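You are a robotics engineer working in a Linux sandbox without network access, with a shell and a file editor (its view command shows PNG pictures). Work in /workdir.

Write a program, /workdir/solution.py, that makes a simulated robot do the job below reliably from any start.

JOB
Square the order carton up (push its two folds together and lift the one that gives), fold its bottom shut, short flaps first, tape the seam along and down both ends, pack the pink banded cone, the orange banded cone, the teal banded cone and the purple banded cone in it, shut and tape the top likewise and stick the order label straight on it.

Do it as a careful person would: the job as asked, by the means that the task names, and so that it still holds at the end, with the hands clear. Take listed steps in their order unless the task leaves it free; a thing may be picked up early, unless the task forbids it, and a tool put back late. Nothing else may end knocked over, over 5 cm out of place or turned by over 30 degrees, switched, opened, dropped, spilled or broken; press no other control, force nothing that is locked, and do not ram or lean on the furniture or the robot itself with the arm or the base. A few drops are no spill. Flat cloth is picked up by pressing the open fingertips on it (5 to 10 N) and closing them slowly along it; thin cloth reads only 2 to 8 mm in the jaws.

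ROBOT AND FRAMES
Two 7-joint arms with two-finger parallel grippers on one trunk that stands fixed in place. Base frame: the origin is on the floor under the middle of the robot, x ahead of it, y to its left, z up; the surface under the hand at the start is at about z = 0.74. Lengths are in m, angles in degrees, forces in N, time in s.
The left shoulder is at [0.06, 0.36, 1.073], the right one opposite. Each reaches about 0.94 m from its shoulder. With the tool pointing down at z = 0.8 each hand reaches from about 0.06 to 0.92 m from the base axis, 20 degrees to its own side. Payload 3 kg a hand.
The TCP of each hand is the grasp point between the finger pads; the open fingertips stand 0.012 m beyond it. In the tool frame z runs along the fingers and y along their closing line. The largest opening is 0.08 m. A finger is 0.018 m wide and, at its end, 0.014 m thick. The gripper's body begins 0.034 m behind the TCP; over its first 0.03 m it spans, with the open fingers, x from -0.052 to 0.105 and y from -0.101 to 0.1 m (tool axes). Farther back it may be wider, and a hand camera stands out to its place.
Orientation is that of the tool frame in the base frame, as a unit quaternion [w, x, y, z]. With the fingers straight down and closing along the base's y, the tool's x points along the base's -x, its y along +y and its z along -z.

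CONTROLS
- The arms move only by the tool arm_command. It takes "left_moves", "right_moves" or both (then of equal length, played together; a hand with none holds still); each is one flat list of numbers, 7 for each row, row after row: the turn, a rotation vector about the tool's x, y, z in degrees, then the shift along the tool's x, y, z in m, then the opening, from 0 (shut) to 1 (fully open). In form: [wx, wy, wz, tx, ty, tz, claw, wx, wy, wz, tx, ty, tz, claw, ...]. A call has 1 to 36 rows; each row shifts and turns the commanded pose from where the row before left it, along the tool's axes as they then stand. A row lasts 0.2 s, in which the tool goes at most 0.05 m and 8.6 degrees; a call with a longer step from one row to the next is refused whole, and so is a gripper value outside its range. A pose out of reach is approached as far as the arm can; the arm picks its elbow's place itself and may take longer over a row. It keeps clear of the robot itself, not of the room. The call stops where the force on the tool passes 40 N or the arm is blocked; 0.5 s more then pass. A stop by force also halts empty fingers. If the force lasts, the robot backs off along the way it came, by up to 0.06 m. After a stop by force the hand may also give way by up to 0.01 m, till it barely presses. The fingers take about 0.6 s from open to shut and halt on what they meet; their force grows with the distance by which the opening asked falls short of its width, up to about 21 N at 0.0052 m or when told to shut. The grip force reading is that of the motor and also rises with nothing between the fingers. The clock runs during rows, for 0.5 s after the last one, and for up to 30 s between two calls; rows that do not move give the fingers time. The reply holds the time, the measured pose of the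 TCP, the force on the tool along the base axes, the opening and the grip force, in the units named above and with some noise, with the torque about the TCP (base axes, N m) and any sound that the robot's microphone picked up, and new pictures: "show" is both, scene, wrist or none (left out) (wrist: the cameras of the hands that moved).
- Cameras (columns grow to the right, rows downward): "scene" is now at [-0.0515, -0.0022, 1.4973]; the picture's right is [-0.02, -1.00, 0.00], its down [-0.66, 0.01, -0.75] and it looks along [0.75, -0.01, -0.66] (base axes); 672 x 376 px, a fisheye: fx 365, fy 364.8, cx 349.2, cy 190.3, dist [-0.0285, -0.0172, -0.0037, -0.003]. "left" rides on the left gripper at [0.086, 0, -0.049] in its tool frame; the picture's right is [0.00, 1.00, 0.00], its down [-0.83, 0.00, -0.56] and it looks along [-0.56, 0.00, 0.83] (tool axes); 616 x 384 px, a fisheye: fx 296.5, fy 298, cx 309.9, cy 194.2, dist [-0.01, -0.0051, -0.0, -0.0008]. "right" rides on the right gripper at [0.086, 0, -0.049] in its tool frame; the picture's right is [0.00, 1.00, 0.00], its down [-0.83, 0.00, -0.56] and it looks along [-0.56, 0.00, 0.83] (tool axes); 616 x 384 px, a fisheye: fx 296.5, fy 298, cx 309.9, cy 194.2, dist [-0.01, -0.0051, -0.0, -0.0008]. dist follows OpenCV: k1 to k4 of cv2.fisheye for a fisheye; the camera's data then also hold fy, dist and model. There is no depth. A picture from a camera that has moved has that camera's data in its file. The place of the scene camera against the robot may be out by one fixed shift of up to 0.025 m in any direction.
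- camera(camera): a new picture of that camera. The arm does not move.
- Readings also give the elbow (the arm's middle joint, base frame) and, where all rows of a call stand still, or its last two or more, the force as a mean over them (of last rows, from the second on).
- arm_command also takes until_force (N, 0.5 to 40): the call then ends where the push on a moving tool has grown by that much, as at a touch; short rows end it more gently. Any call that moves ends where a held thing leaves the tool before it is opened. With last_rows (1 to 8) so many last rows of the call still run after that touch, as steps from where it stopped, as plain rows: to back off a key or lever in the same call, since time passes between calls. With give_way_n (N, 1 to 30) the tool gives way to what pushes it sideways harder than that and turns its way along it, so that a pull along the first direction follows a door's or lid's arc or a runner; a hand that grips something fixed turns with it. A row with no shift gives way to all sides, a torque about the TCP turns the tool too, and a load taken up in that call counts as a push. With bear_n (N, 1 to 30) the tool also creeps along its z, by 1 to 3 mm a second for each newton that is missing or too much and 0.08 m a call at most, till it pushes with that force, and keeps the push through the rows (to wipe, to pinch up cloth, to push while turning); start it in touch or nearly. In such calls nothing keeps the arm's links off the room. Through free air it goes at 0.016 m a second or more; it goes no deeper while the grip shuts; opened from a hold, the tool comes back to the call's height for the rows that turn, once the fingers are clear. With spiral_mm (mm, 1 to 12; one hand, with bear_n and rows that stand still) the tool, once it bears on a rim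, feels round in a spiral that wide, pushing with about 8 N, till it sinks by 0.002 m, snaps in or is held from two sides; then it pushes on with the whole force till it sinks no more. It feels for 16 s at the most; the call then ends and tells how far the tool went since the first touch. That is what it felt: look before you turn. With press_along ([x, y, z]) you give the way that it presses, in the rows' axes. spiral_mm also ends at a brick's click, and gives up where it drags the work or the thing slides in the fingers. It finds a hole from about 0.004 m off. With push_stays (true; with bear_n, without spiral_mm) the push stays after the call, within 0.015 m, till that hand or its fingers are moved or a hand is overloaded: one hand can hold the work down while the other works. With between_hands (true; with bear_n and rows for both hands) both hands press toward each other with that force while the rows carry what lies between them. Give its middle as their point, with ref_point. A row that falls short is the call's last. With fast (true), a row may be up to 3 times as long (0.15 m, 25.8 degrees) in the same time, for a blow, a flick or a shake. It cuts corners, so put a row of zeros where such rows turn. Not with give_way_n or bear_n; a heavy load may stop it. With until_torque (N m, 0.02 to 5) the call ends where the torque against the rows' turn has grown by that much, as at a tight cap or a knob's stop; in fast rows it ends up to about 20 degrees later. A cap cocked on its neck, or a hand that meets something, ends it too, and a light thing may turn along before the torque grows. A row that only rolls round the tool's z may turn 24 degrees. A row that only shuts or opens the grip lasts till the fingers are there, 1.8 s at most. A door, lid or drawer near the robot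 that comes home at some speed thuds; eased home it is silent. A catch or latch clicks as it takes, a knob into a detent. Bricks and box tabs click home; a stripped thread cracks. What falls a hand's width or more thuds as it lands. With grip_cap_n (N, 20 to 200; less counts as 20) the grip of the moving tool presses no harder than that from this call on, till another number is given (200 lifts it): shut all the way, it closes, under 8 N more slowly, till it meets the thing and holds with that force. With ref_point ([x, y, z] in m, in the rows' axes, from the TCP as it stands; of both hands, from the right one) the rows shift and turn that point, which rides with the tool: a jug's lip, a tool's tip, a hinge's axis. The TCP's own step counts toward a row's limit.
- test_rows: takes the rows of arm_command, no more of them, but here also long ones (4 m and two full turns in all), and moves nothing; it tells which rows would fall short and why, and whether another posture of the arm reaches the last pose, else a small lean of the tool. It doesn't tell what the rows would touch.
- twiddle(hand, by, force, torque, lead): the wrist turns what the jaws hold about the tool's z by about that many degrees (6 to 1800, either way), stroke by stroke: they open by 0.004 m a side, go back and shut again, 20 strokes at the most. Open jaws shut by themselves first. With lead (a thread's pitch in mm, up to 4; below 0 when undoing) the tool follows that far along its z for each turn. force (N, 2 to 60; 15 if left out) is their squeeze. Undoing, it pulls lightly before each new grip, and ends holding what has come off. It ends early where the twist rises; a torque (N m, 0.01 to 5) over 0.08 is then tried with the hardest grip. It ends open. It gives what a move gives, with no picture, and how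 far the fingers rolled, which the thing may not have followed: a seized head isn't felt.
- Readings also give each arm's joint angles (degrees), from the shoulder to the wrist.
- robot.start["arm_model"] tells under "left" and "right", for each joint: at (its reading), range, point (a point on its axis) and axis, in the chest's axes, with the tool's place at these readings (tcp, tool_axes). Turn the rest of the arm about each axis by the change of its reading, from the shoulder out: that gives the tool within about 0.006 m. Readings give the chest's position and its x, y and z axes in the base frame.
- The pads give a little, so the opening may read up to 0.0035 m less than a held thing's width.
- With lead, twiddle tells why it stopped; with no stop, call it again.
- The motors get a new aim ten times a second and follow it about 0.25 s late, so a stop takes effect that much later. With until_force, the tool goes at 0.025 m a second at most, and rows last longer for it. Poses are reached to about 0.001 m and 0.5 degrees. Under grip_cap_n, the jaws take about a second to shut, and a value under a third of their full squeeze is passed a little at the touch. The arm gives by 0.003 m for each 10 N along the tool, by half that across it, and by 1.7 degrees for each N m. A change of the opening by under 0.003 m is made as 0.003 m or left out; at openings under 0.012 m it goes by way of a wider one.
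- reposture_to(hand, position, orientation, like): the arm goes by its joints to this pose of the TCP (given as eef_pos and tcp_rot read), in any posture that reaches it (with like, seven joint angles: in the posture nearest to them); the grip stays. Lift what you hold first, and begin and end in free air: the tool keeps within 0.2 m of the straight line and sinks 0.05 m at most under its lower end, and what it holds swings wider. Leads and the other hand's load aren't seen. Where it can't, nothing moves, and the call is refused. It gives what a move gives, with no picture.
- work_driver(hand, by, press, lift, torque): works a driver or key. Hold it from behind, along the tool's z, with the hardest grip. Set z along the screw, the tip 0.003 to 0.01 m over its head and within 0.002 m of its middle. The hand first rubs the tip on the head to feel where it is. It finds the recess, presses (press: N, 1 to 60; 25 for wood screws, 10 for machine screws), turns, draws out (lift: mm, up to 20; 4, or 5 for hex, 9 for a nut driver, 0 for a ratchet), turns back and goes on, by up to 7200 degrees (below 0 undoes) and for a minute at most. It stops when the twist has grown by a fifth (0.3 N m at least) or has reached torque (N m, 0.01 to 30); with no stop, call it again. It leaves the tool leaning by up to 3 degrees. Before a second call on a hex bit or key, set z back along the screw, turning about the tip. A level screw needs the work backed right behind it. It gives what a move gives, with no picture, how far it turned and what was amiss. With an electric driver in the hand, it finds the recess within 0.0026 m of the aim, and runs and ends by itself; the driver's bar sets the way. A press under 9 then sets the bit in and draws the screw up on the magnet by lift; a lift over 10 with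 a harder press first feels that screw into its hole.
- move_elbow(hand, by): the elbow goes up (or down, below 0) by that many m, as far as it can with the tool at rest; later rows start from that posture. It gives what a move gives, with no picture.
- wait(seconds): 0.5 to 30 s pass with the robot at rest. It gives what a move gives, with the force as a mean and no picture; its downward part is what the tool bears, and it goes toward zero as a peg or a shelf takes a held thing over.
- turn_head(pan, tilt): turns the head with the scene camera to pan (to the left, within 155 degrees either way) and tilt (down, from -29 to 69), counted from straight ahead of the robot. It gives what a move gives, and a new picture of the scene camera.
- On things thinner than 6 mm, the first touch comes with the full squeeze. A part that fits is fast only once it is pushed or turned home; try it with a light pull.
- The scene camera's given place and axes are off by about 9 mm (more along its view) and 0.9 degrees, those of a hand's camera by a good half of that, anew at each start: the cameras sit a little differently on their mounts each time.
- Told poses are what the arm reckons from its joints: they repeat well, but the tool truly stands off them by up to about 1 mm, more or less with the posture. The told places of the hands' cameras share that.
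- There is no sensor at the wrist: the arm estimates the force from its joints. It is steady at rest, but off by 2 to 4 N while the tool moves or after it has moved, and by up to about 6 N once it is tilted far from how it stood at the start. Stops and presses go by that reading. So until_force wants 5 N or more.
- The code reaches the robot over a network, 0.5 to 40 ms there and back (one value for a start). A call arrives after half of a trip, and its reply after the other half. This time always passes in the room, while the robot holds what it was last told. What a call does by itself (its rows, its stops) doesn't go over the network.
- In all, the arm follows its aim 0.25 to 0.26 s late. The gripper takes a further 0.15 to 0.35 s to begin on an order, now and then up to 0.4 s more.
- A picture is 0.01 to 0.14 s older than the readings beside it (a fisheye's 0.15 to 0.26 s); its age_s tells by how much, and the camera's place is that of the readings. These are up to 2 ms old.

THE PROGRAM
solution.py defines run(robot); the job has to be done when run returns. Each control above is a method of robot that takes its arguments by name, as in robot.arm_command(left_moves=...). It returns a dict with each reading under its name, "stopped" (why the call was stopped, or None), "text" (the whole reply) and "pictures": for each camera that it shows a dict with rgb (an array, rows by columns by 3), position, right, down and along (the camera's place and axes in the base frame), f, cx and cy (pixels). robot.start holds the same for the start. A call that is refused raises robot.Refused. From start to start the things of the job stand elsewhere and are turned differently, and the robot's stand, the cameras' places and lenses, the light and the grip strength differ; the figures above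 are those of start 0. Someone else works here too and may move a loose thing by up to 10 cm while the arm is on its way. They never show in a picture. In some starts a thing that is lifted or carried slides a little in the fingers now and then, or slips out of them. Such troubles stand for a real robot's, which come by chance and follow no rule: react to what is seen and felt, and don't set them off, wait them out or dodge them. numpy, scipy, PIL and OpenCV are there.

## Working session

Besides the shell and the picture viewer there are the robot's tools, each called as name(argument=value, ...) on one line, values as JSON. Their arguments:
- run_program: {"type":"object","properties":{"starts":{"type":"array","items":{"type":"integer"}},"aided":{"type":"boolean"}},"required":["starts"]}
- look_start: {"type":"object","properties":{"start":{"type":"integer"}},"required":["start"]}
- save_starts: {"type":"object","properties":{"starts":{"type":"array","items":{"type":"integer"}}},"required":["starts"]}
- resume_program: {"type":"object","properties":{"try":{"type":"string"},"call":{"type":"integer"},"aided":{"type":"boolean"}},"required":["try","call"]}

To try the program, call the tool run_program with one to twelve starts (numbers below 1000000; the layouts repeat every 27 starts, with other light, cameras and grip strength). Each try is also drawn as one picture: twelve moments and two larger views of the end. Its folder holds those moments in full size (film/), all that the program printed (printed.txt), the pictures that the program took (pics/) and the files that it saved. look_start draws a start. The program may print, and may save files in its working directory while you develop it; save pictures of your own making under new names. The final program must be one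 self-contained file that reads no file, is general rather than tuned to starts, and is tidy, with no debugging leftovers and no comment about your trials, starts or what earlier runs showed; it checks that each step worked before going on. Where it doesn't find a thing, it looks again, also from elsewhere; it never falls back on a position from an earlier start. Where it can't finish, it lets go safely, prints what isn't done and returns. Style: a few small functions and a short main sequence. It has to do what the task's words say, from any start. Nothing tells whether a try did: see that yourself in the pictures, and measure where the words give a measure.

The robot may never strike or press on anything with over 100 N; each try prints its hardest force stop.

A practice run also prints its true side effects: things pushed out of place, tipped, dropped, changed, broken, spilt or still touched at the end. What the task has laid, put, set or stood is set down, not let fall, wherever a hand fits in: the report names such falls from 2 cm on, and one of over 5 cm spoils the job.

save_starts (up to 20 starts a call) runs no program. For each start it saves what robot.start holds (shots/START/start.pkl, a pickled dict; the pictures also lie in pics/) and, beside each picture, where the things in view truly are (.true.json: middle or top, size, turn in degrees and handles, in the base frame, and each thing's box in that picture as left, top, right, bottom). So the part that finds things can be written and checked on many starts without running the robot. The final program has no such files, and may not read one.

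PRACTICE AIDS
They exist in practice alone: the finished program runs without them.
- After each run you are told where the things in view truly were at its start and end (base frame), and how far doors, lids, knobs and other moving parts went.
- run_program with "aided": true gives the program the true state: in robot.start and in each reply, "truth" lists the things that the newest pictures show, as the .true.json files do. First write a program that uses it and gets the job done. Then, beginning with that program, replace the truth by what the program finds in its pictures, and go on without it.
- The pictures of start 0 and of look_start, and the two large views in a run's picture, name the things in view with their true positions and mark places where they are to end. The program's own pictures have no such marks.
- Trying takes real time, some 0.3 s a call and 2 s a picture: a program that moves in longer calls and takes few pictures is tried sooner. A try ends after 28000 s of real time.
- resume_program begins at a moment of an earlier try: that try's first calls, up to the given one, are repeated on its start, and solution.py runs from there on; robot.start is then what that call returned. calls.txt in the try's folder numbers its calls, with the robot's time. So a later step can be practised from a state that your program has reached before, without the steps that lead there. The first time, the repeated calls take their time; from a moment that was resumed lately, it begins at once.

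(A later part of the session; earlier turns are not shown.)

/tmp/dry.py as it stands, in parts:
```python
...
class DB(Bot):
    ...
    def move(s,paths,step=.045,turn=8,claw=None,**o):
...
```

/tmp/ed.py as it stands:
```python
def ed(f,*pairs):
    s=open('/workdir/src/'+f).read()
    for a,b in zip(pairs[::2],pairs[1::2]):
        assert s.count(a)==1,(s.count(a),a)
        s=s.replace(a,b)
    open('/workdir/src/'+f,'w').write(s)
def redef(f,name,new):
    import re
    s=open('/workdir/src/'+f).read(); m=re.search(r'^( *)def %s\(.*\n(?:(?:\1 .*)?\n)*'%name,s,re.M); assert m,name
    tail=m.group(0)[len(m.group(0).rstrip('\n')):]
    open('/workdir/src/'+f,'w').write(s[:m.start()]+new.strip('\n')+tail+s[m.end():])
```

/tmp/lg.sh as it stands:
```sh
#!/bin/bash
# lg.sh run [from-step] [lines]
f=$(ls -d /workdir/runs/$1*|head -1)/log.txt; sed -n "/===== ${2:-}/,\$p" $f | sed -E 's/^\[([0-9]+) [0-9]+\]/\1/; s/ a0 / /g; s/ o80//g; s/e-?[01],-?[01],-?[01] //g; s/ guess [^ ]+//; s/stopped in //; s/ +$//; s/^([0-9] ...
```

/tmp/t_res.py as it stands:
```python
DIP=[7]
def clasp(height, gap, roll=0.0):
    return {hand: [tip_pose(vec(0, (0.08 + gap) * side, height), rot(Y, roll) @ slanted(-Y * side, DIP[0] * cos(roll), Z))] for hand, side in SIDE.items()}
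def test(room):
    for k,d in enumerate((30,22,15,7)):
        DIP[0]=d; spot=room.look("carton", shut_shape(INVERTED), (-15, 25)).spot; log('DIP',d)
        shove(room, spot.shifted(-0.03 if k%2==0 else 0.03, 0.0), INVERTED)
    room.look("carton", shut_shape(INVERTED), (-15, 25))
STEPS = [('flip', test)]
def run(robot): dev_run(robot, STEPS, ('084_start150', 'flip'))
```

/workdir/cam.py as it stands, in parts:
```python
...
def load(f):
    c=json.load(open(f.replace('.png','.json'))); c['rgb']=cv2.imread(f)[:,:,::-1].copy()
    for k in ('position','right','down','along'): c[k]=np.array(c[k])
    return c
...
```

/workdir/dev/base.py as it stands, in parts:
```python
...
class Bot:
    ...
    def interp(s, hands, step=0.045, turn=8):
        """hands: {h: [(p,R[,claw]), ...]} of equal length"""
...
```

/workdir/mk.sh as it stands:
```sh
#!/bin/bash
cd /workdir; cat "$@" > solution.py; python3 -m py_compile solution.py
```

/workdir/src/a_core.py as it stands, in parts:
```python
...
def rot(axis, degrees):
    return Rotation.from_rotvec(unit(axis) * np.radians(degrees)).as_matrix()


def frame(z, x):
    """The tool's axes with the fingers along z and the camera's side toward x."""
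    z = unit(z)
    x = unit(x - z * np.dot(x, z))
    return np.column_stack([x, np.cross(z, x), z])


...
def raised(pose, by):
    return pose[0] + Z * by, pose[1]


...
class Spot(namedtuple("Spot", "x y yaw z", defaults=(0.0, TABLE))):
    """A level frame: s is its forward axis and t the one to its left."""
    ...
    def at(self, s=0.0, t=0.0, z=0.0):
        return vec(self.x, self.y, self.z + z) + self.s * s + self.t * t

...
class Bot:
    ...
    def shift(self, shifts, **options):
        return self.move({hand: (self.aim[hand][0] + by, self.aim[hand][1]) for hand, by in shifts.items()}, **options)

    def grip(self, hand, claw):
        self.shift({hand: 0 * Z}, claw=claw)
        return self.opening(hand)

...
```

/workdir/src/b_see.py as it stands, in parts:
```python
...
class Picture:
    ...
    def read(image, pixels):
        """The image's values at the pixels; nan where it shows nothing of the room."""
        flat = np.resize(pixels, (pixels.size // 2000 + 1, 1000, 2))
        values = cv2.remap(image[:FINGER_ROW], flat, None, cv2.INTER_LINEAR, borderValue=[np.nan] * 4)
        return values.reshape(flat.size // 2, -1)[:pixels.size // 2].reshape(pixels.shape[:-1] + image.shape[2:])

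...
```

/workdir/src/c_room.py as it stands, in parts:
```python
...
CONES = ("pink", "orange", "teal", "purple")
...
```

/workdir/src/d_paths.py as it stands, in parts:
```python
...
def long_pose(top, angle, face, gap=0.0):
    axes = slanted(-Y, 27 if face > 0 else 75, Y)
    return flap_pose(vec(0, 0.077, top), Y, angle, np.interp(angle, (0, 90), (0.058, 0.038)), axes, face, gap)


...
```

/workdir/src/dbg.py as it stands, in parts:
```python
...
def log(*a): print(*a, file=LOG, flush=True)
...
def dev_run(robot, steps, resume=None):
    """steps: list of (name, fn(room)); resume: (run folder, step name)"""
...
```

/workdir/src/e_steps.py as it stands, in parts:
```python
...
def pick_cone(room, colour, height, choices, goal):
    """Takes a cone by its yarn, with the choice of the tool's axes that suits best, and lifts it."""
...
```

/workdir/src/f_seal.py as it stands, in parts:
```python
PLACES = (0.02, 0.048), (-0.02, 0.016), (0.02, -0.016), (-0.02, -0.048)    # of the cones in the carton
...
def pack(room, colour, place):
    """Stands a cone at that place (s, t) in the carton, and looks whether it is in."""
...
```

```bash
cd /workdir; python3 - <<'E'
exec(open('/tmp/ed.py').read())
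ed('d_paths.py','np.interp(angle, (0, 90), (0.058, 0.038))','np.interp(angle, (0, 30, 90), (0.058, 0.043, 0.038))')
E
cat /tmp/res.sh; cat src/b_see.py
```

```text
#!/bin/bash
# usage: res.sh steps-file run step   -> builds solution.py for a resume, prints the call number
cd /workdir; sed "s/dev_run(robot, STEPS)/dev_run(robot, STEPS, ('$2', '$3'))/" $1 > /tmp/t_res.py; ./mk.sh src/[a-z]_*.py src/dbg.py /tmp/t_res.py; grep "===== $3" runs/$2/log.txt


# ---------------------------------------------------------------- pictures

HUES = {"pink": (14, 11, 0.3), "orange": (-34, 11, 0.5), "teal": (182, 35, 0.15), "purple": (48, 24, 0.14),
        "red": (-7, 11, 0.4), "tape": (-60, 12, 0.55), "card": (-62, 9, 0.3), "wood": (-46, 9, 0.15)}
WOOD = vec(4.88, 4.67, 4.44)     # log of the table's colour in neutral light
FINGER_ROW = 292                 # the fingers hide what is below this row of a hand's picture


def blur(image, width):
    return cv2.GaussianBlur(np.asarray(image, np.float32), (0, 0), width)


def level_grid(z, step, xs=(0.25, 1.0), ys=(-0.75, 0.7)):
    x, y = np.meshgrid(np.arange(*xs, step), np.arange(*ys, step), indexing="ij")
    return np.stack([x, y, np.full_like(x, z)], -1)


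class Picture:
    """A fisheye picture; mount is the camera's true turn and shift from its told place, white its colour cast."""

    def __init__(self, data, mount, white):
        self.data, self.layers = data, {}
        self.colour = (np.log(np.asarray(data["rgb"], np.float32) + 4) - white).astype(np.float32)
        axes = np.array([data["right"], data["down"], data["along"]], float).T
        self.eye = np.array(data["position"]) + axes @ mount[3:]
        self.axes = axes @ Rotation.from_rotvec(mount[:3]).as_matrix()

    def pixels(self, points):
        seen = ((np.asarray(points) - self.eye) @ self.axes).astype(np.float32)
        radius = np.hypot(seen[..., :1], seen[..., 1:2]) + 1e-9
        angle = np.minimum(np.arctan2(radius, seen[..., 2:]), 1.5)
        stretch = np.polyval(np.float32([*self.data["dist"][::-1], 1]), angle * angle)
        focal, centre = np.float32([[self.data["f"], self.data["fy"]], [self.data["cx"], self.data["cy"]]])
        return centre + focal * seen[..., :2] * (angle * stretch / radius)

    @staticmethod
    def read(image, pixels):
        """The image's values at the pixels; nan where it shows nothing of the room."""
        flat = np.resize(pixels, (pixels.size // 2000 + 1, 1000, 2))
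        values = cv2.remap(image[:FINGER_ROW], flat, None, cv2.INTER_LINEAR, borderValue=[np.nan] * 4)
        return values.reshape(flat.size // 2, -1)[:pixels.size // 2].reshape(pixels.shape[:-1] + image.shape[2:])

    def sample(self, points, name=None):
        return self.read(self.colour if name is None else self.mask(name), self.pixels(points))

    def mask(self, name):
        if name not in self.layers:
            red, green, blue = cv2.split(blur(self.colour, 0.8))
            depth, hue = cv2.cartToPolar(red - green, blue - green, angleInDegrees=True)
            if name in HUES:
                middle, width, least = HUES[name]
                mask = (np.abs((hue - middle + 180) % 360 - 180) < width) & (depth > least)
            else:
                mask = (depth < 0.2) & (green > WOOD[1] + 0.25 if name == "white" else green < WOOD[1] + 0.25)
            self.layers[name] = blur(mask, 0.8)
        return self.layers[name]

    def contrast(self, lines, width):
        """How strong an edge lies along each line (points on the last axis but one), from 0 to 1."""
        if width not in self.layers:
            image = np.dstack([self.colour, 0.4 * self.mask("card")])
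            self.layers[width] = [slope * width for slope in np.gradient(blur(image, width), axis=(1, 0))]
        pixels = self.pixels(lines)
        along, middles = np.diff(pixels, axis=-2), (pixels[..., 1:, :] + pixels[..., :-1, :]) / 2
        along /= np.linalg.norm(along, axis=-1, keepdims=True) + 1e-6
        rightward, downward = (self.read(slope, middles) for slope in self.layers[width])
        strength = np.linalg.norm((rightward * along[..., 1:] - downward * along[..., :1]).mean(-2), axis=-1)
        return strength / (strength + 0.1)


def grain(picture, grid, width):
    """The table's grain on the grid, how it changes with the camera's mount, and where it is seen."""
    rays, grey = grid - picture.eye, np.nan_to_num(picture.sample(grid).mean(-1))
    wood = (-rays[..., 2] > 0.6 * np.linalg.norm(rays, axis=-1)) & (np.abs(grey - WOOD.mean()) < 0.55)
    wood &= blur(np.nan_to_num(picture.sample(grid, "wood")), 1) > 0.5
    wood = ndimage.binary_erosion(wood, iterations=3)
    fine = [blur(grey * wood, w) / (blur(wood, w) + 1e-6) for w in (width, 3 * width)]
    slope = np.stack(np.gradient(fine[0] - fine[1], grid[1, 0, 0] - grid[0, 0, 0]), -1)
    pull = np.dstack([slope, -(slope * rays[..., :2]).sum(-1) / rays[..., 2]])
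    change = -np.dstack([np.cross(rays, pull) @ picture.axes, pull @ picture.axes])
    return fine[0] - fine[1], change, wood & (blur(wood, 1.5 * width) > 0.9)


def calibrate(bot, shots):
    """Finds the hand cameras' colour casts and true mounts from the table in the shots (hand, camera's data)."""
    hands, prior = list(SIDE), np.tile([1 / 0.008] * 3 + [1 / 0.005] * 3, 2) ** 2
    for hand in hands:
        table = level_grid(TABLE, 0.01, (0.45, 0.8), (-0.7, 0.5))
        colours = [Picture(data, np.zeros(6), 0).sample(table) for owner, data in shots if owner == hand]
        bot.white[hand] = np.nanmedian(colours, (0, 1, 2)) - WOOD
    for step, width in [(0.006, 1.5)] * 4 + [(0.004, 1.0)] * 5 + [(0.003, 0.8)] * 5:
        grid = level_grid(TABLE, step)
        maps = [(hands.index(hand), *grain(Picture(data, bot.mount[hand], bot.white[hand]), grid, width))
                for hand, data in shots]
        mounts = np.concatenate([bot.mount[hand] for hand in hands])
        normal, side = np.diag(prior), -prior * mounts
        for (a, fine_a, change_a, seen_a), (b, fine_b, change_b, seen_b) in combinations(maps, 2):
            both = seen_a & seen_b
            error, jacobian = (fine_a - fine_b)[both], np.zeros((both.sum(), 12))
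            jacobian[:, 6 * a:6 * a + 6] += change_a[both]
            jacobian[:, 6 * b:6 * b + 6] -= change_b[both]
            weight = 0.02 / (0.012 ** 2 + error ** 2)
            normal, side = normal + jacobian.T * weight @ jacobian, side - jacobian.T @ (weight * error)
        bot.mount.update(zip(hands, (mounts + 1.6 * np.linalg.solve(normal, side)).reshape(2, 6)))


# ---------------------------------------------------------------- shapes

FLAP, LEAFLET_SLOPE = 0.075, 0.51
UPRIGHT, INVERTED = 0.123, 0.197               # height of the upper flaps' hinges, either way up
Shape = namedtuple("Shape", "patches lines")   # points of each colour, and edges, in a thing's own frame
Fit = namedtuple("Fit", "spot angle cover sharpness")


def anneal(score, low, high, count):
    """The best (x, y, yaw, angle) between low and high by score(tries, size), where size shrinks from 1."""
    random = np.random.default_rng(1)
    tries = random.uniform(low, high, (count, 4))
    for size in 0.72 ** np.arange(13):
        best = tries[np.argsort(-score(tries, size))[:int(4 + 50 * size)]]
        steps = random.normal(size=(420, 4)) * [0.012, 0.012, 8, 12] * size
        tries = np.vstack([best, np.clip(np.resize(best, steps.shape) + steps, low, high)])
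        tries[-80:, 3] = random.uniform(low[3], high[3], 80)
    return best[0]


def spread_out(points, tries):
    """Points of a thing's own frame at each of the tries."""
    turns = Rotation.from_euler("z", -tries[:, 2:3], degrees=True).as_matrix()
    return (points @ turns + np.insert(tries[:, None, :2], 2, TABLE, -1)).astype(np.float32)


def match(pictures, shapes, tries, width):
    """Score, colour cover and edge sharpness of tries of a shape that is given at the angles 0, 90 and 180."""
    along, across = cos(tries[:, 3]), sin(tries[:, 3])
    weights = np.column_stack([1 + along - across, 2 * across, 1 - along - across]) / 2

    def placed(parts):
        points = (weights @ np.reshape(parts, (3, -1))).reshape(len(tries), -1, 3)
        return spread_out(points, tries).reshape((len(tries),) + np.shape(parts)[1:])

    def tally(values, even):
        seen = (~np.isnan(values)).sum((0, 2))
        return np.nansum(values - even, (0, 2)) / values.shape[2], np.nansum(values, (0, 2)) / np.maximum(seen, 1)

    patches = {name: placed([shape.patches[name] for shape in shapes]) for name in shapes[0].patches}
    score, cover = np.mean([tally(np.array([picture.sample(points, name) for picture in pictures]), 0.25)
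                            for name, points in patches.items()], 0)
    if not width:
        return score, cover, 0 * cover
    lines = placed([shape.lines for shape in shapes])
    edge, sharpness = tally(np.array([picture.contrast(lines, width) for picture in pictures]), 0.2)
    return score * min(1, width ** 2 / 4) + 2 * edge, cover, sharpness


def locate(pictures, shape, guess, spread, angles=(0, 0)):
    """Where shape(angle) best fits the pictures, within spread (x, y, yaw) of the guess."""
    shapes, guess = [shape(angle) for angle in (0, 90, 180)], vec(*guess[:3])

    def search(reach, coarse):
        def score(tries, size):
            size *= coarse
            by_colour = size == 1 and all(spread[:2])
            return match(pictures, shapes, tries, 0 if by_colour else 4 if size > 0.3 else 2 if size > 0.1 else 1)[0]

        low, high = vec(*guess - reach, angles[0]), vec(*guess + reach, angles[1])
        return anneal(score, low, high, int(np.clip(np.prod((high - low) / [0.02, 0.02, 20, 30] + 1), 1500, 9000)))

    found = np.array([search(spread, 1), search(np.minimum(spread, (0.015, 0.015, 5)), 0.2)])
    _, cover, sharpness, *best = max(np.column_stack([*match(pictures, shapes, found, 1), found]).tolist())
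    return Fit(Spot(*best[:3]), best[3], cover, sharpness)


def outline(*corners, piece=0.04):
    """A run of straight edges, cut into lines of four points."""
    lines = []
    for a, b in zip(corners, corners[1:]):
        knots = np.linspace(a, b, max(1, round(np.linalg.norm(np.subtract(a, b)) / piece)) + 1)
        lines += [np.linspace(p, q, 4) for p, q in zip(knots, knots[1:])]
    return lines


def ring(centre, radius, count=8):
    angles = np.arange(count)[:, None] * 360 / count
    return centre + radius * (X * cos(angles) + Y * sin(angles))


def circle(centre, radius):
    points = ring(centre, radius, 18)
    return [np.roll(points, -n, 0)[:4] for n in range(0, 18, 3)]


def lattice(xs, ys, z):
    return [vec(x, y, z) for x in xs for y in ys]


def rectangle(xs, ys, z):
    return outline(*[vec(xs[i], ys[j], z) for i, j in ((0, 0), (1, 0), (1, 1), (0, 1), (0, 0))])


def cone_shape(colour):
    yarn = np.vstack([ring(Z * 0.084, 0.013), ring(Z * 0.07, 0.014), ring(Z * 0.008, 0.018)])
    return lambda _: Shape({colour: yarn}, circle(Z * 0.085, 0.0165) + circle(Z * 0.095, 0.004))


def fallen_shape(colour):
    """A cone on its side, from its middle, with the tip toward s."""
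    def arc(s, most=60):
        radius = 0.0192 - 0.097 * s
        return [vec(s, radius * sin(angle), 0.018 - 0.087 * s + radius * cos(angle)) for angle in np.linspace(-most, most, 4)]

    sides = [line for end in (0, 3) for line in outline(arc(-0.038, 90)[end], arc(0.036, 90)[end], piece=0.025)]
    yarn = [point for s in (-0.034, -0.02, 0.017, 0.031) for point in arc(s)]
    return lambda _: Shape({colour: yarn, "white": arc(-0.001, 40)}, sides + [arc(-0.0115), arc(0.0085)])


def gun_shape(_):
    """The tape gun on its side, from the middle of its roller."""
    hub = vec(-0.105, 0.0588, 0.055)
    return Shape({"red": [*ring(hub, 0.028), *lattice(np.linspace(-0.27, -0.18, 4), (0.027, 0.039), 0.04)]},
                 circle(hub, 0.038) + circle(hub, 0.0535) + rectangle((-0.292, -0.166), (0.022, 0.044), 0.042))


def label_shape(_):
    """The label on its feeder."""
    white = lattice((-0.05, -0.038, 0, 0.025, 0.05), (-0.032, 0.032), 0.075)
    slate = lattice((-0.015, 0.02, 0.05), (-0.049, 0.049), 0.075) + lattice([0.07], (-0.04, 0, 0.04), 0.075)
    return Shape({"white": white, "slate": slate}, rectangle((-0.057, 0.057), (-0.038, 0.038), 0.075))


def leaflet_shape(_):
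    """The standing leaflet's face, from the middle of its foot."""
    def face(t, height):
        return vec(LEAFLET_SLOPE * height, t, height)
    white = [face(t, 0.006) for t in np.linspace(-0.2, 0.2, 9)] + [face(t, h) for t in (-0.2, 0.2) for h in (0.05, 0.1, 0.15)]
    table = lattice([-0.012], np.linspace(-0.2, 0.2, 9), 0) + lattice([0], (-0.225, 0.225), 0)
    return Shape({"white": white, "wood": table},
                 outline(face(-0.21, 0.2), face(-0.21, 0), face(0.21, 0), face(0.21, 0.2)))


def table_shape(_):
    """The table's front edge."""
    return Shape({"wood": lattice((0.01, 0.03, 0.06), np.linspace(-0.7, 0.45, 12), 0)},
                 outline(-0.7 * Y, 0.45 * Y, piece=0.06))


def lying_shape(angle):
    """The carton on its long wall, opened by that angle, from the middle of its flat outline."""
    left = vec(0, 0.182, 0.003)
    ridge = left + 0.152 * (Z * sin(angle) - Y * cos(angle)) + Z * 0.004
    right = ridge - Y * 0.212
    card = [a + (b - a) * k + X * s for a, b in ((left, ridge), (ridge, right)) for k in (0.08, 0.5, 0.92)
            for s in (-0.125, -0.04, 0.04, 0.125)]
    rim = [corner + X * s for s, corners in ((0.135, (left, ridge, right)), (-0.135, (right, ridge, left))) for corner in corners]
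    return Shape({"card": card}, outline(*rim, rim[0]))


def corners(angle, height, out=0.0):
    """The corners of the standing carton whose walls meet at that angle."""
    across = X * cos(angle) + Y * sin(angle)
    return [X * (0.107 + out) * s + across * (0.077 + out) * t + Z * height for s, t in ((1, 1), (-1, 1), (-1, -1), (1, -1))]


def walls(angle, height):
    """The standing carton's upright folds and its foot."""
    foot = corners(angle, 0, 0.001)
    card = [corner + Z * z for corner in corners(angle, 0, -0.015) for z in (0.02, height / 2, height - 0.02)]
    posts = [line for corner in foot for line in outline(corner, corner + Z * height, piece=0.06)]
    return Shape({"card": card}, outline(*foot, foot[0], piece=0.07) + posts)


def tube_shape(top):
    """The carton on end with its flaps straight up, its walls meeting at the angle."""
    def shape(angle):
        a, b, c, d = corners(angle, top + FLAP)
        card, lines = walls(angle, top)
        for start, end, lower in ((a, b, 0), (b, c, 0.004), (c, d, 0), (d, a, 0.004)):
            lines = lines + outline(start * 0.98 + end * 0.02 - Z * lower, end * 0.98 + start * 0.02 - Z * lower, piece=0.1)
        return Shape(card, lines)
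    return shape


def flaps_shape(top, out):
    """The squared carton with its short (out is X) or long (out is Y) upper flaps folded inward by the angle."""
    def shape(angle):
        (card, lines), rim = walls(90, top), corners(90, top + 0.001, 0.001)
        lines = lines + outline(*rim, rim[0], piece=0.07)
        for way in (out, -out):
            hinge = way * [0.107, 0.077, 0] + Z * (top - 0.004 * abs(way[0]))
            along, flap = np.cross(Z, way) * [0.104, 0.073, 0], FLAP * (Z * cos(angle) - way * sin(angle))
            lines = lines + outline(hinge + along + flap, hinge - along + flap, piece=0.025)
        return Shape(card, lines)
    return shape


def shut_shape(top):
    """The carton with its upper flaps shut."""
    card, lines = walls(90, top)
    rim = corners(90, top + 0.001, 0.001)
    return lambda _: Shape(card, lines + outline(*rim, rim[0]))


def stuck_shape(_):
    """The label on the carton's top."""
    white = lattice((-0.05, -0.038, 0, 0.025, 0.05), (-0.032, 0.032), UPRIGHT + 0.003)
    return Shape({"white": white}, rectangle((-0.057, 0.057), (-0.038, 0.038), UPRIGHT + 0.003))
```

```bash
cd /workdir; cat > /tmp/t_lie.py <<'E'
KEYS = 'find bench open stand square short bottom flip splay pack top label'.split()
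STEPS = [(k, f) for k, (_, f) in zip(KEYS, STEPS)] + [('end', let_go)]
def lie_pack(room):
    bot = room.bot
    for colour, place, (x, y, turn) in zip(CONES, PLACES, ((0.47, -0.32, 0), (0.5, -0.33, 100), (0.52, -0.34, 190), (0.6, -0.45, 280))):
        goal = Spot(x, y)
        axes = pick_cone(room, colour, 0.086, [frame(-Z, -X)], goal)
        lean = rot(rot(Z, turn) @ Y, 33)
        pose = goal.at(z=0.016) + lean @ Z * 0.086, lean @ axes
        bot.move({'right': [raised(pose, 0.1), pose]}); bot.grip('right', 1); bot.shift({'right': Z * 0.12})
        log('LAID', colour)
        pack(room, colour, place)
STEPS = [(k, lie_pack if k == 'pack' else f) for k, f in STEPS if k not in ('label',)]
def run(robot): dev_run(robot, STEPS)
E
/tmp/res.sh /tmp/t_lie.py 090_start231 pack
```

```text
===== pack after call 394
```

resume_program(try="090_start231", call=394, aided=true)

```text
start 231: the program ran to its end; ended at 1012 s after 243 calls; force stops 0; side effects: order label feed is still touched; pink banded cone was let fall 3 cm into its place; picture: runs/091_start231/film.png
truly, at the start (base frame, m): pink banded cone middle [0.478, -0.234, 0.787], turned -130.0 degrees; order carton inside top [0.516, 0.137, 0.818], turned -88.0 degrees; orange banded cone middle [0.562, -0.394, 0.787], turned -152.0 degrees; teal banded cone middle [0.733, -0.346, 0.787], turned 143.0 degrees; purple banded cone middle [0.771, -0.168, 0.787], turned 122.0 degrees; order label middle [0.612, -0.196, 0.815], turned -113.0 degrees; order carton back bottom flap middle [0.477, -0.014, 0.751], turned to 0.0 degrees (shut 90.0, open 0.0); order carton front bottom flap middle [0.472, 0.135, 0.742], turned to 0.0 degrees (shut 90.0, open 0.0); order carton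 left bottom flap middle [0.474, 0.166, 0.748], turned to 0.0 degrees (shut 90.0, open 0.0); order carton right bottom flap middle [0.482, -0.044, 0.744], turned to -0.0 degrees (shut 90.0, open 0.0); label feeder middle [0.636, -0.207, 0.777], turned -113.0 degrees; order carton back wall middle [0.576, -0.011, 0.751], turned to 178.0 degrees (shut 90.0, open 0.0); order carton left wall middle [0.569, 0.169, 0.748], turned to 2.0 degrees (shut 90.0, open 0.0); order carton right wall middle [0.577, -0.041, 0.744], turned to 2.0 degrees (shut 90.0, open 0.0); order carton back top flap middle [0.675, -0.007, 0.751], turned to 0.0 degrees (shut 90.0, open 0.0); order carton left top flap middle [0.664, 0.173, 0.748], turned to 0.0 degrees (shut 90.0, open 0.0)
truly, at the end (base frame, m): order carton middle [0.478, 0.032, 0.802], turned 8.0 degrees; pink banded cone middle [0.536, -0.325, 0.758], turned -91.0 degrees; order carton inside top [0.489, -0.044, 0.748], turned 8.0 degrees; orange banded cone middle [0.495, -0.479, 0.787], turned -152.0 degrees; teal banded cone middle [0.536, -0.58, 0.787], turned 143.0 degrees; order label middle [0.612, -0.196, 0.815], turned -113.0 degrees; label feeder middle [0.636, -0.207, 0.777], turned -113.0 degrees; order carton back top flap middle [0.498, -0.15, 0.888], turned to -49.3 degrees (shut 90.0, open 0.0); order carton back wall middle [0.494, -0.121, 0.802], turned to 87.6 degrees (shut 90.0, open 0.0); order carton back bottom flap middle [0.489, -0.083, 0.742], turned to 90.1 degrees (shut 90.0, open 0.0); order carton right bottom flap middle [0.554, -0.033, 0.746], turned to 89.9 degrees (shut 90.0, open 0.0); order carton right wall middle [0.592, -0.029, 0.802], turned to 92.4 degrees (shut 90.0, open 0.0);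 order carton left bottom flap middle [0.418, -0.056, 0.746], turned to 89.9 degrees (shut 90.0, open 0.0); order carton left wall middle [0.38, -0.06, 0.802], turned to 92.4 degrees (shut 90.0, open 0.0); order carton right top flap middle [0.609, -0.027, 0.893], turned to -27.2 degrees (shut 90.0, open 0.0); order carton front bottom flap middle [0.484, -0.006, 0.742], turned to 90.2 degrees (shut 90.0, open 0.0)
truly, parts that move: order carton back bottom flap turns from 90 (shut) to 0 (open) degrees: 0 at the start, -16.9 to 90.3 on the way, 90.1 at the end; order carton front bottom flap turns from 90 (shut) to 0 (open) degrees: 0 at the start, 0 to 90.3 on the way, 90.2 at the end; order carton left bottom flap turns from 90 (shut) to 0 (open) degrees: 0 at the start, 0 to 100 on the way, 89.9 at the end; order carton right bottom flap turns from 90 (shut) to 0 (open) degrees: -0 at the start, -0 to 100 on the way, 89.9 at the end; order carton back wall turns from 90 (shut) to 0 (open) degrees: 178 at the start, 45 to 178 on the way, 87.6 at the end; order carton left wall turns from 90 (shut) to 0 (open) degrees: 2 at the start, 2 to 135 on the way, 92.4 at the end; order carton right wall turns from 90 (shut) to 0 (open) degrees: 2 at the start, 2 to 135 on the way, 92.4 at the end; order carton back top flap turns from 90 (shut) to 0 (open) degrees: 0 at the start, -49.4 to 0.3 on the way, -49.3 at the end
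FAILED pack Failed('the pink cone could not be stood up again')
```

```bash
cd /workdir; /tmp/lg.sh 091_start231 pack 200 | cut -c1-190 | head -70
```

```text
===== pack after call 394
398 pick_cone/approach | r 604,-500,880 F0,0,1 o68
  fit pick_cone/approach [52] pink 605,-501,0.0 c0.80 s0.69
401 pick_cone/lift_cone | r 605,-501,826 F0,1,-1 o68
402 pick_cone/lift_cone | r 605,-501,826 F0,1,0 o33
403 pick_cone/lift_cone | r 604,-501,940 F1,1,-1 o33
404 lie_pack | r 516,-320,828 F-1,-2,0 o33
405 lie_pack | r 516,-320,828 F0,-1,1
406 lie_pack | r 517,-320,948 F0,0,1
LAID pink
410 pick_cone/approach | r 605,-501,881 F0,0,1 o68
  MOVED pick_cone/approach pink banded cone [ 605. -500.  787.   -0.    0.] [ 536. -325.  758.   -0.   95.]
  fit pick_cone/approach [53] pink 578,-443,0.0 c0.35 s0.48
  SHORT look/fly right  row 7 (row 7: the arm is stretched; short by 0.014 m and 0.0 degrees)
  SHORT look/fly right  row 1 (row 1: the arm is stretched; short by 0.014 m and 0.0 degrees)
  SHORT look/fly right  row 6 (row 6: the arm is stretched; short by 0.039 m and 0.0 degrees)
  SHORT look/fly right  row 1 (row 1: the arm is stretched; short by 0.041 m and 0.0 degrees)
422 look/fly | r 589,-599,1181 e-70,151,-2 F0,-2,0 o68 !q-30,50,-3,27,23,144,-28
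422 look/fly | r 589,-599,1181 e-70,151,-2 F0,-2,0 o68 !q-30,50,-3,27,23,144,-28
  fit approach/look [54, 55] pink 552,-372,-20.1 a90 c0.57 s0.47
428 pick_cone/approach | r 552,-372,880 F2,1,1 o68
  fit pick_cone/approach [56] pink 556,-386,-20.1 c0.37 s0.46
  SHORT look/fly right  row 6 (row 6: the arm is stretched; short by 0.032 m and 0.0 degrees)
  SHORT look/fly right  row 1 (row 1: the arm is stretched; short by 0.031 m and 0.0 degrees)
439 look/fly | r 592,-595,1182 e-14,27,-2 F2,-1,0 o68 !q-35,51,13,26,14,144,-24
439 look/fly | r 592,-595,1182 e-14,27,-2 F2,-1,0 o68 !q-35,51,13,26,14,144,-24
  fit approach/look [57, 58] pink 548,-362,-30.0 a90 c0.52 s0.46
445 pick_cone/approach | r 548,-362,880 F1,0,0 o68
  fit pick_cone/approach [59] pink 553,-380,-30.0 c0.30 s0.44
  SHORT look/fly right  row 6 (row 6: the arm is stretched; short by 0.02 m and 0.0 degrees)
  SHORT look/fly right  row 1 (row 1: the arm is stretched; short by 0.02 m and 0.0 degrees)
456 look/fly | r 592,-595,1182 e-10,17,-2 F1,0,-1 o68 !q-33,51,6,25,19,145,-25
456 look/fly | r 592,-595,1182 e-10,17,-2 F1,0,-1 o68 !q-33,51,6,25,19,145,-25
  fit approach/look [60, 61] pink 548,-361,-31.2 a90 c0.54 s0.46
462 pick_cone/approach | r 548,-361,880 F2,0,0 o68
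  fit pick_cone/approach [62] pink 540,-380,-31.2 c0.38 s0.45
  SHORT look/fly right  row 6 (row 6: the arm is stretched; short by 0.02 m and 0.0 degrees)
  SHORT look/fly right  row 1 (row 1: the arm is stretched; short by 0.02 m and 0.0 degrees)
473 look/fly | r 592,-593,1182 e-10,18,-2 F2,1,0 o68 !q-35,49,13,29,14,143,-24
473 look/fly | r 592,-593,1182 e-10,18,-2 F2,1,0 o68 !q-35,49,13,29,14,143,-24
  fit approach/look [63, 64] pink 547,-360,-29.6 a90 c0.54 s0.46
479 pick_cone/approach | r 547,-360,880 F0,-1,-1 o68
  fit pick_cone/approach [65] pink 540,-380,-29.6 c0.37 s0.46
  SHORT look/fly right  row 6 (row 6: the arm is stretched; short by 0.02 m and 0.0 degrees)
  SHORT look/fly right  row 1 (row 1: the arm is stretched; short by 0.018 m and 0.0 degrees)
490 look/fly | r 592,-594,1182 e-9,16,-1 F0,1,1 o68 !q-33,52,8,23,17,146,-24
490 look/fly | r 592,-594,1182 e-9,16,-1 F0,1,1 o68 !q-33,52,8,23,17,146,-24
  fit approach/look [66, 67] pink 536,-356,-32.4 a90 c0.33 s0.49
  fit approach/look [66, 67, 68] pink 516,-352,-15.2 a90 c0.40 s0.49
503 pack/overhead | r 487,-54,1110 F2,-1,0 o68
AGAIN the pink cone could not be packed
  fit recover_cone/search [] pink 507,-303,0.0 c0.24 s0.32
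530 recover_cone/overhead | r 507,-314,1041 F0,-1,-1
  fit cone_attempts/recover_cone [77, 78] pink white 532,-326,-4.8 c0.98 s0.70
536 cone_attempts/recover_cone | r 554,-328,808 F0,1,2 o68
537 recover_cone/lift_cone | r 554,-327,798 e0,0,40 F1,0,0 o68 !q-3,39,6,104,1,77,6 STOP row 1 (right hand): the force on the tool changed by as muc
538 recover_cone/lift_cone | r 554,-327,798 F1,0,0 o68
AGAIN the pink cone could not be stood up again
  fit recover_cone/search [] pink 507,-303,0.0 c0.24 s0.32
563 recover_cone/overhead | r 507,-314,1042 F0,0,0
  fit cone_attempts/recover_cone [85, 86] pink white 532,-326,-4.8 c0.98 s0.70
569 cone_attempts/recover_cone | r 555,-328,808 F0,1,0 o68
570 recover_cone/lift_cone | r 555,-327,798 e1,1,40 F-1,-1,1 o68 !q-3,39,6,104,1,77,6 STOP row 1 (right hand): the force on the tool changed by as muc
571 recover_cone/lift_cone | r 555,-327,798 F0,0,1 o68
AGAIN the pink cone could not be stood up again
  fit recover_cone/search [] pink 505,-303,0.0 c0.23 s0.32
596 recover_cone/overhead | r 505,-314,1042 F0,1,1
  fit cone_attempts/recover_cone [93, 94] pink white 532,-326,-4.6 c0.98 s0.70
602 cone_attempts/recover_cone | r 555,-328,808 F0,0,0 o68
603 recover_cone/lift_cone | r 555,-328,798 e0,0,40 a1 F2,0,0 o68 !q-3,38,6,105,1,76,6 STOP row 1 (right hand): the force on the tool changed by as muc
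```

View /workdir/runs/091_start231/film.png

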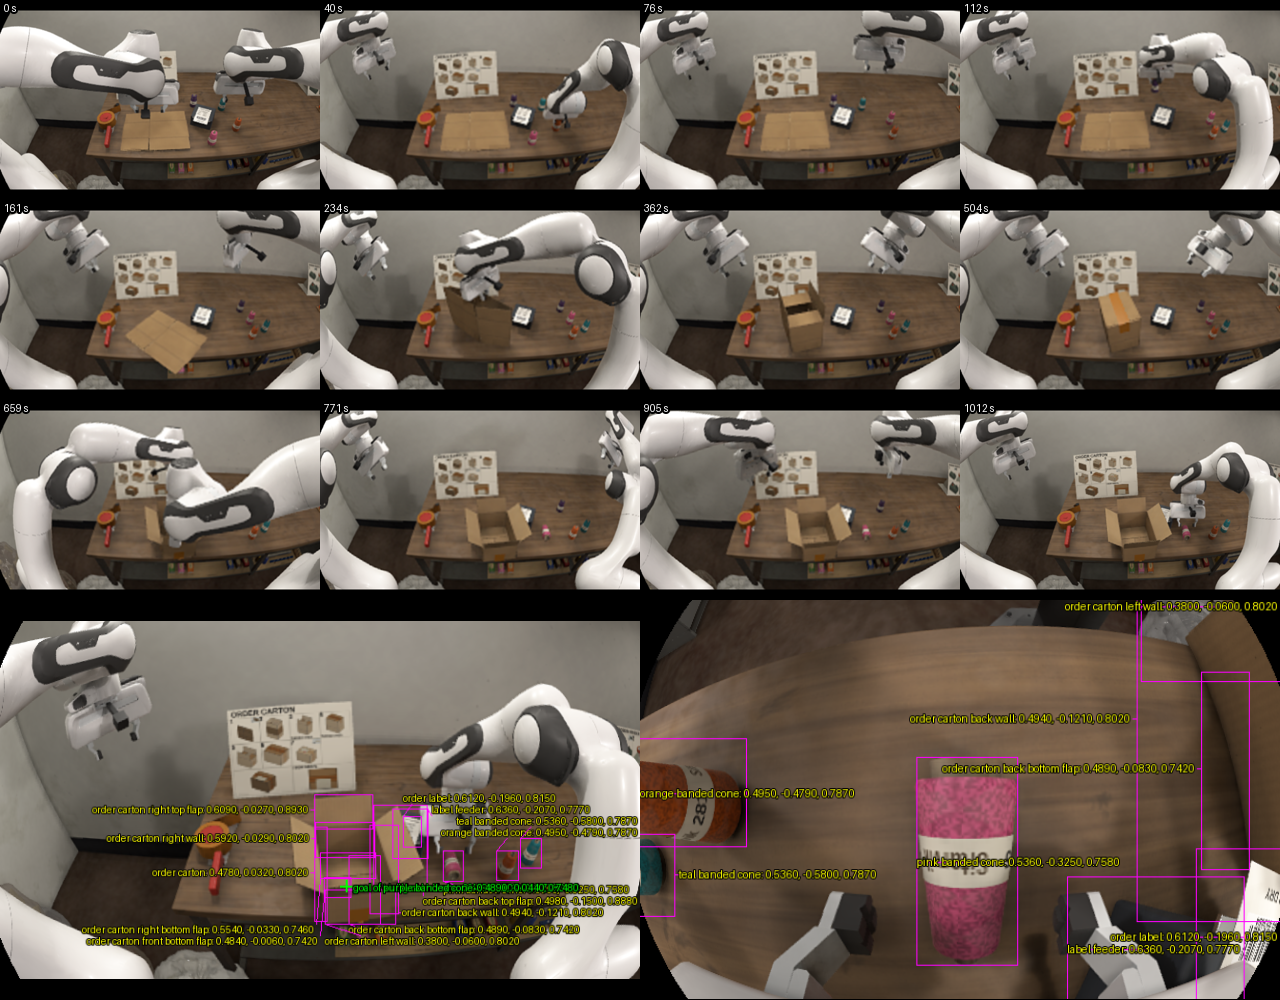

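```bash
cd /workdir; for r in runs/0[6-9]*_start*; do if [ -f $r/log.txt ] && grep -qE "(lift_cone|put_cone).*held thing left" $r/log.txt; then echo "== $r"; grep -E -A12 "(lift_cone|put_cone).*held thing left" $r/log.txt | grep -E "held thing left|MOVED.*cone|fallen|pink white|orange white|teal white|purple white" | cut -c1-150 | head -4; fi; done 2>/dev/null | head -70
```

```text
== runs/076_start120
[42 64] clear_bench/put_cone | r 447,-400,935 e35,70,90 a0 F0,1,1 o0 !q-3,-14,-3,157,-1,37,-5 STOP stopped in row 4 (right hand): the held thing left 
  MOVED pick_cone/approach purple banded cone [ 484. -325.  787.   -0.    0.] [ 510. -264.  758.   -0.   95.]
== runs/082_start115
[399 713] pick_cone/lift_cone | r 712,-551,942 e0,0,1 a0 F-1,0,-2 o23 STOP stopped in row 3 (right hand): the held thing left the tool; the comma
== runs/082_start120
[70 109] pick_cone/lift_cone | r 499,-145,928 e1,-1,-2 a0 F-1,1,1 o16 STOP stopped in row 3 (right hand): the held thing left the tool; the comma
  fit cone_attempts/recover_cone [17, 18] pink white 575,-135,-83.6 a0 c0.50 s0.45 guess 495,-146,0.0
== runs/083_start142
[70 111] pick_cone/lift_cone | r 881,-231,930 e0,0,0 a0 F1,0,-1 o0 STOP stopped in row 3 (right hand): the held thing left the tool; the comma
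  fit cone_attempts/recover_cone [17, 18] pink white 884,-225,65.6 a0 c0.19 s0.48 guess 882,-231,0.0
[444 788] pick_cone/lift_cone | r 600,-559,940 e1,1,-1 a0 F1,0,-1 o17 STOP stopped in row 3 (right hand): the held thing left the tool; the comma
  fit cone_attempts/recover_cone [70, 71] teal white 591,-575,58.7 a0 c0.20 s0.43 guess 589,-542,0.0
== runs/083_start153
[42 62] pick_cone/lift_cone | r 365,-32,930 e0,0,0 a0 F1,-1,-2 o0 STOP stopped in row 3 (right hand): the held thing left the tool; the comma
  fit cone_attempts/recover_cone [15, 16] teal white 351,-39,49.6 a0 c0.20 s0.46 guess 363,-30,0.0
[93 133] pick_cone/lift_cone | r 583,-242,928 e0,0,-1 a0 F0,-2,-2 o15 STOP stopped in row 3 (right hand): the held thing left the tool; the comma
  fit cone_attempts/recover_cone [25, 26] orange white 582,-246,81.5 a0 c0.10 s0.45 guess 582,-243,0.0
== runs/084_start153
[29 41] clear_bench/put_cone | r 467,-362,935 e-57,108,0 a0 F-1,-1,0 o0 !q10,-11,-11,154,-3,37,2 STOP stopped in row 7 (right hand): the held thing le
  MOVED search/survey purple banded cone [ 369. -171.  787.    0.    0.] [ 435. -299.  787.    0.    0.]
  fit cone_attempts/recover_cone [14, 15] purple white 426,-306,60.7 a0 c0.17 s0.37 guess 434,-299,0.0
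== runs/087_start153
[58 90] pick_cone/lift_cone | r 583,-242,929 e0,0,-1 a0 F-2,-1,-2 o0 STOP stopped in row 3 (right hand): the held thing left the tool; the comma
  fit cone_attempts/recover_cone [16, 17] orange white 583,-245,78.5 a0 c0.10 s0.45 guess 582,-243,0.0
== runs/088_start193
[47 66] pick_cone/lift_cone | r 527,-408,930 e0,-1,0 a0 F-1,0,0 o0 STOP stopped in row 3 (right hand): the held thing left the tool; the comma
  MOVED search/survey orange banded cone [ 528. -409.  787.    0.    0.] [ 518. -415.  787.    0.    0.]
  fit cone_attempts/recover_cone [20, 21] orange white 518,-399,-86.5 a0 c0.17 s0.38 guess 518,-414,0.0
[99 140] pick_cone/lift_cone | r 473,-309,928 e0,-1,-2 a0 F-1,0,0 o19 STOP stopped in row 3 (right hand): the held thing left the tool; the comma
== runs/088_start198
[43 64] pick_cone/lift_cone | r 562,-223,928 e0,0,-2 a0 F-1,1,-1 o0 STOP stopped in row 3 (right hand): the held thing left the tool; the comma
  fit cone_attempts/recover_cone [15, 16] pink white 597,-225,176.9 a0 c0.15 s0.45 guess 566,-221,0.0
== runs/089_start206
[415 724] pick_cone/lift_cone | r 633,-469,940 e0,0,-1 a0 F0,-4,-3 o0 STOP stopped in row 3 (right hand): the held thing left the tool; the comma
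  fit cone_attempts/recover_cone [63, 64] teal white 636,-483,92.3 a0 c0.23 s0.43 guess 636,-470,0.0
== runs/089_start208
[74 117] clear_bench/put_cone | r 746,-395,935 e51,175,0 a0 F-1,0,0 o0 !q-22,26,20,114,18,17,-48 STOP stopped in row 10 (right hand): the held thing l
  MOVED search/survey teal banded cone [856. -19. 787.  -0.   0.] [ 765. -325.  787.   -0.    0.]
  fit cone_attempts/recover_cone [17, 18] teal white 765,-341,89.6 a0 c0.35 s0.42 guess 767,-327,0.0
== runs/089_start224
[59 89] clear_bench/put_cone | r 544,-413,935 e-11,157,0 a0 F0,0,-1 o0 !q5,2,-11,139,1,40,-7 STOP stopped in row 8 (right hand): the held thing left t
  MOVED search/survey orange banded cone [ 525. -142.  787.    0.    0.] [ 541. -345.  787.    0.    0.]
  fit cone_attempts/recover_cone [16, 17] orange white 541,-359,94.9 a0 c0.17 s0.41 guess 542,-344,0.0
== runs/090_start213
[410 736] pick_cone/lift_cone | r 515,-471,940 e0,0,-1 a0 F0,1,-2 o3 STOP stopped in row 3 (right hand): the held thing left the tool; the comma
  fit cone_attempts/recover_cone [62, 63] orange white 508,-483,60.6 a0 c0.18 s0.45 guess 515,-451,0.0
```

```bash
cd /workdir; for r in runs/0[7-9]*_start*; do [ -f $r/log.txt ] && grep -E "MOVED" $r/log.txt | sed "s|^|${r#runs/} |"; done | python3 -c "
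import sys,re,numpy as np
for l in sys.stdin:
    v=[np.array([float(x) for x in g.split()]) for g in re.findall(r'\[([^\]]*)\]',l)]
    if len(v)<2: continue
    d=np.linalg.norm(v[0][:2]-v[1][:2])
    if 'cone' in l and (v[1][1]<-455 and v[0][1]>-455 or v[1][2]>790): continue
    if 'order label' in l and v[1][2]>850: continue
    if d>12: print(l.strip()[:150])
" | head -40
```

```text
076_start120   MOVED pick_cone/approach purple banded cone [ 484. -325.  787.   -0.    0.] [ 510. -264.  758.   -0.   95.]
084_start153   MOVED search/survey purple banded cone [ 369. -171.  787.    0.    0.] [ 435. -299.  787.    0.    0.]
084_start153   MOVED pack/overhead pink banded cone [ 484. -568.  787.    0.    0.] [349. -41. 767.   0.  96.]
084_start153   MOVED pack/overhead orange banded cone [ 635. -470.  787.   -0.    0.] [ 394. -105.  762.   -0.   95.]
084_start175   MOVED approach/look order label [ 575. -163. 1135.  176.  101.] [ 560. -336.  740.  125.    0.]
085_start153   MOVED pack/overhead pink banded cone [ 484. -568.  787.    0.    0.] [349. -39. 768.   0.  97.]
087_start172   MOVED search/survey red tape gun [576. 427. 769.   7.   0.] [499. 263. 769.  26.   0.]
087_start172   MOVED pick_cone/approach red tape gun [499. 263. 769.  26.   0.] [580. 428. 769.   7.   0.]
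088_start191   MOVED pick_cone/approach red tape gun [615. 429. 769.  -3.   0.] [606. 421. 769.  -2.   0.]
088_start193   MOVED search/survey red tape gun [638. 273. 769.   2.   0.] [674. 194. 769.  33.   0.]
089_start208   MOVED search/survey teal banded cone [856. -19. 787.  -0.   0.] [ 765. -325.  787.   -0.    0.]
089_start224   MOVED search/survey orange banded cone [ 525. -142.  787.    0.    0.] [ 541. -345.  787.    0.    0.]
091_start231   MOVED pick_cone/approach pink banded cone [ 605. -500.  787.   -0.    0.] [ 536. -325.  758.   -0.   95.]
```

```bash
cd /workdir; cat > /tmp/nudge.py <<'E'
import glob,pickle,re,numpy as np,collections
D=collections.defaultdict(list)
for r in sorted(glob.glob('runs/0[7-9]*_start*')):
    fs=sorted(glob.glob(r+'/p00[1-6]*survey*.pkl'))
    if len(fs)<6: continue
    st=int(r.split('start')[1])
    for f in fs:
        for n,t in pickle.load(open(f,'rb'))['truth'].items():
            if 'centre' in t and ('cone' in n or n in('red tape gun','label feeder','order carton left wall','leaflet')): D[st%27,n].append((r,f.split('/')[-1][:4],np.array(t['centre'][:2])))
runs=set()
for k,v in D.items():
    m=np.median([p for _,_,p in v],0)
    for r,f,p in v:
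        runs.add(r)
        if np.linalg.norm(p-m)>.004: print(k,r,f,p,m)
print(len(runs))
E
python3 /tmp/nudge.py | head -20
```

```text
60
```

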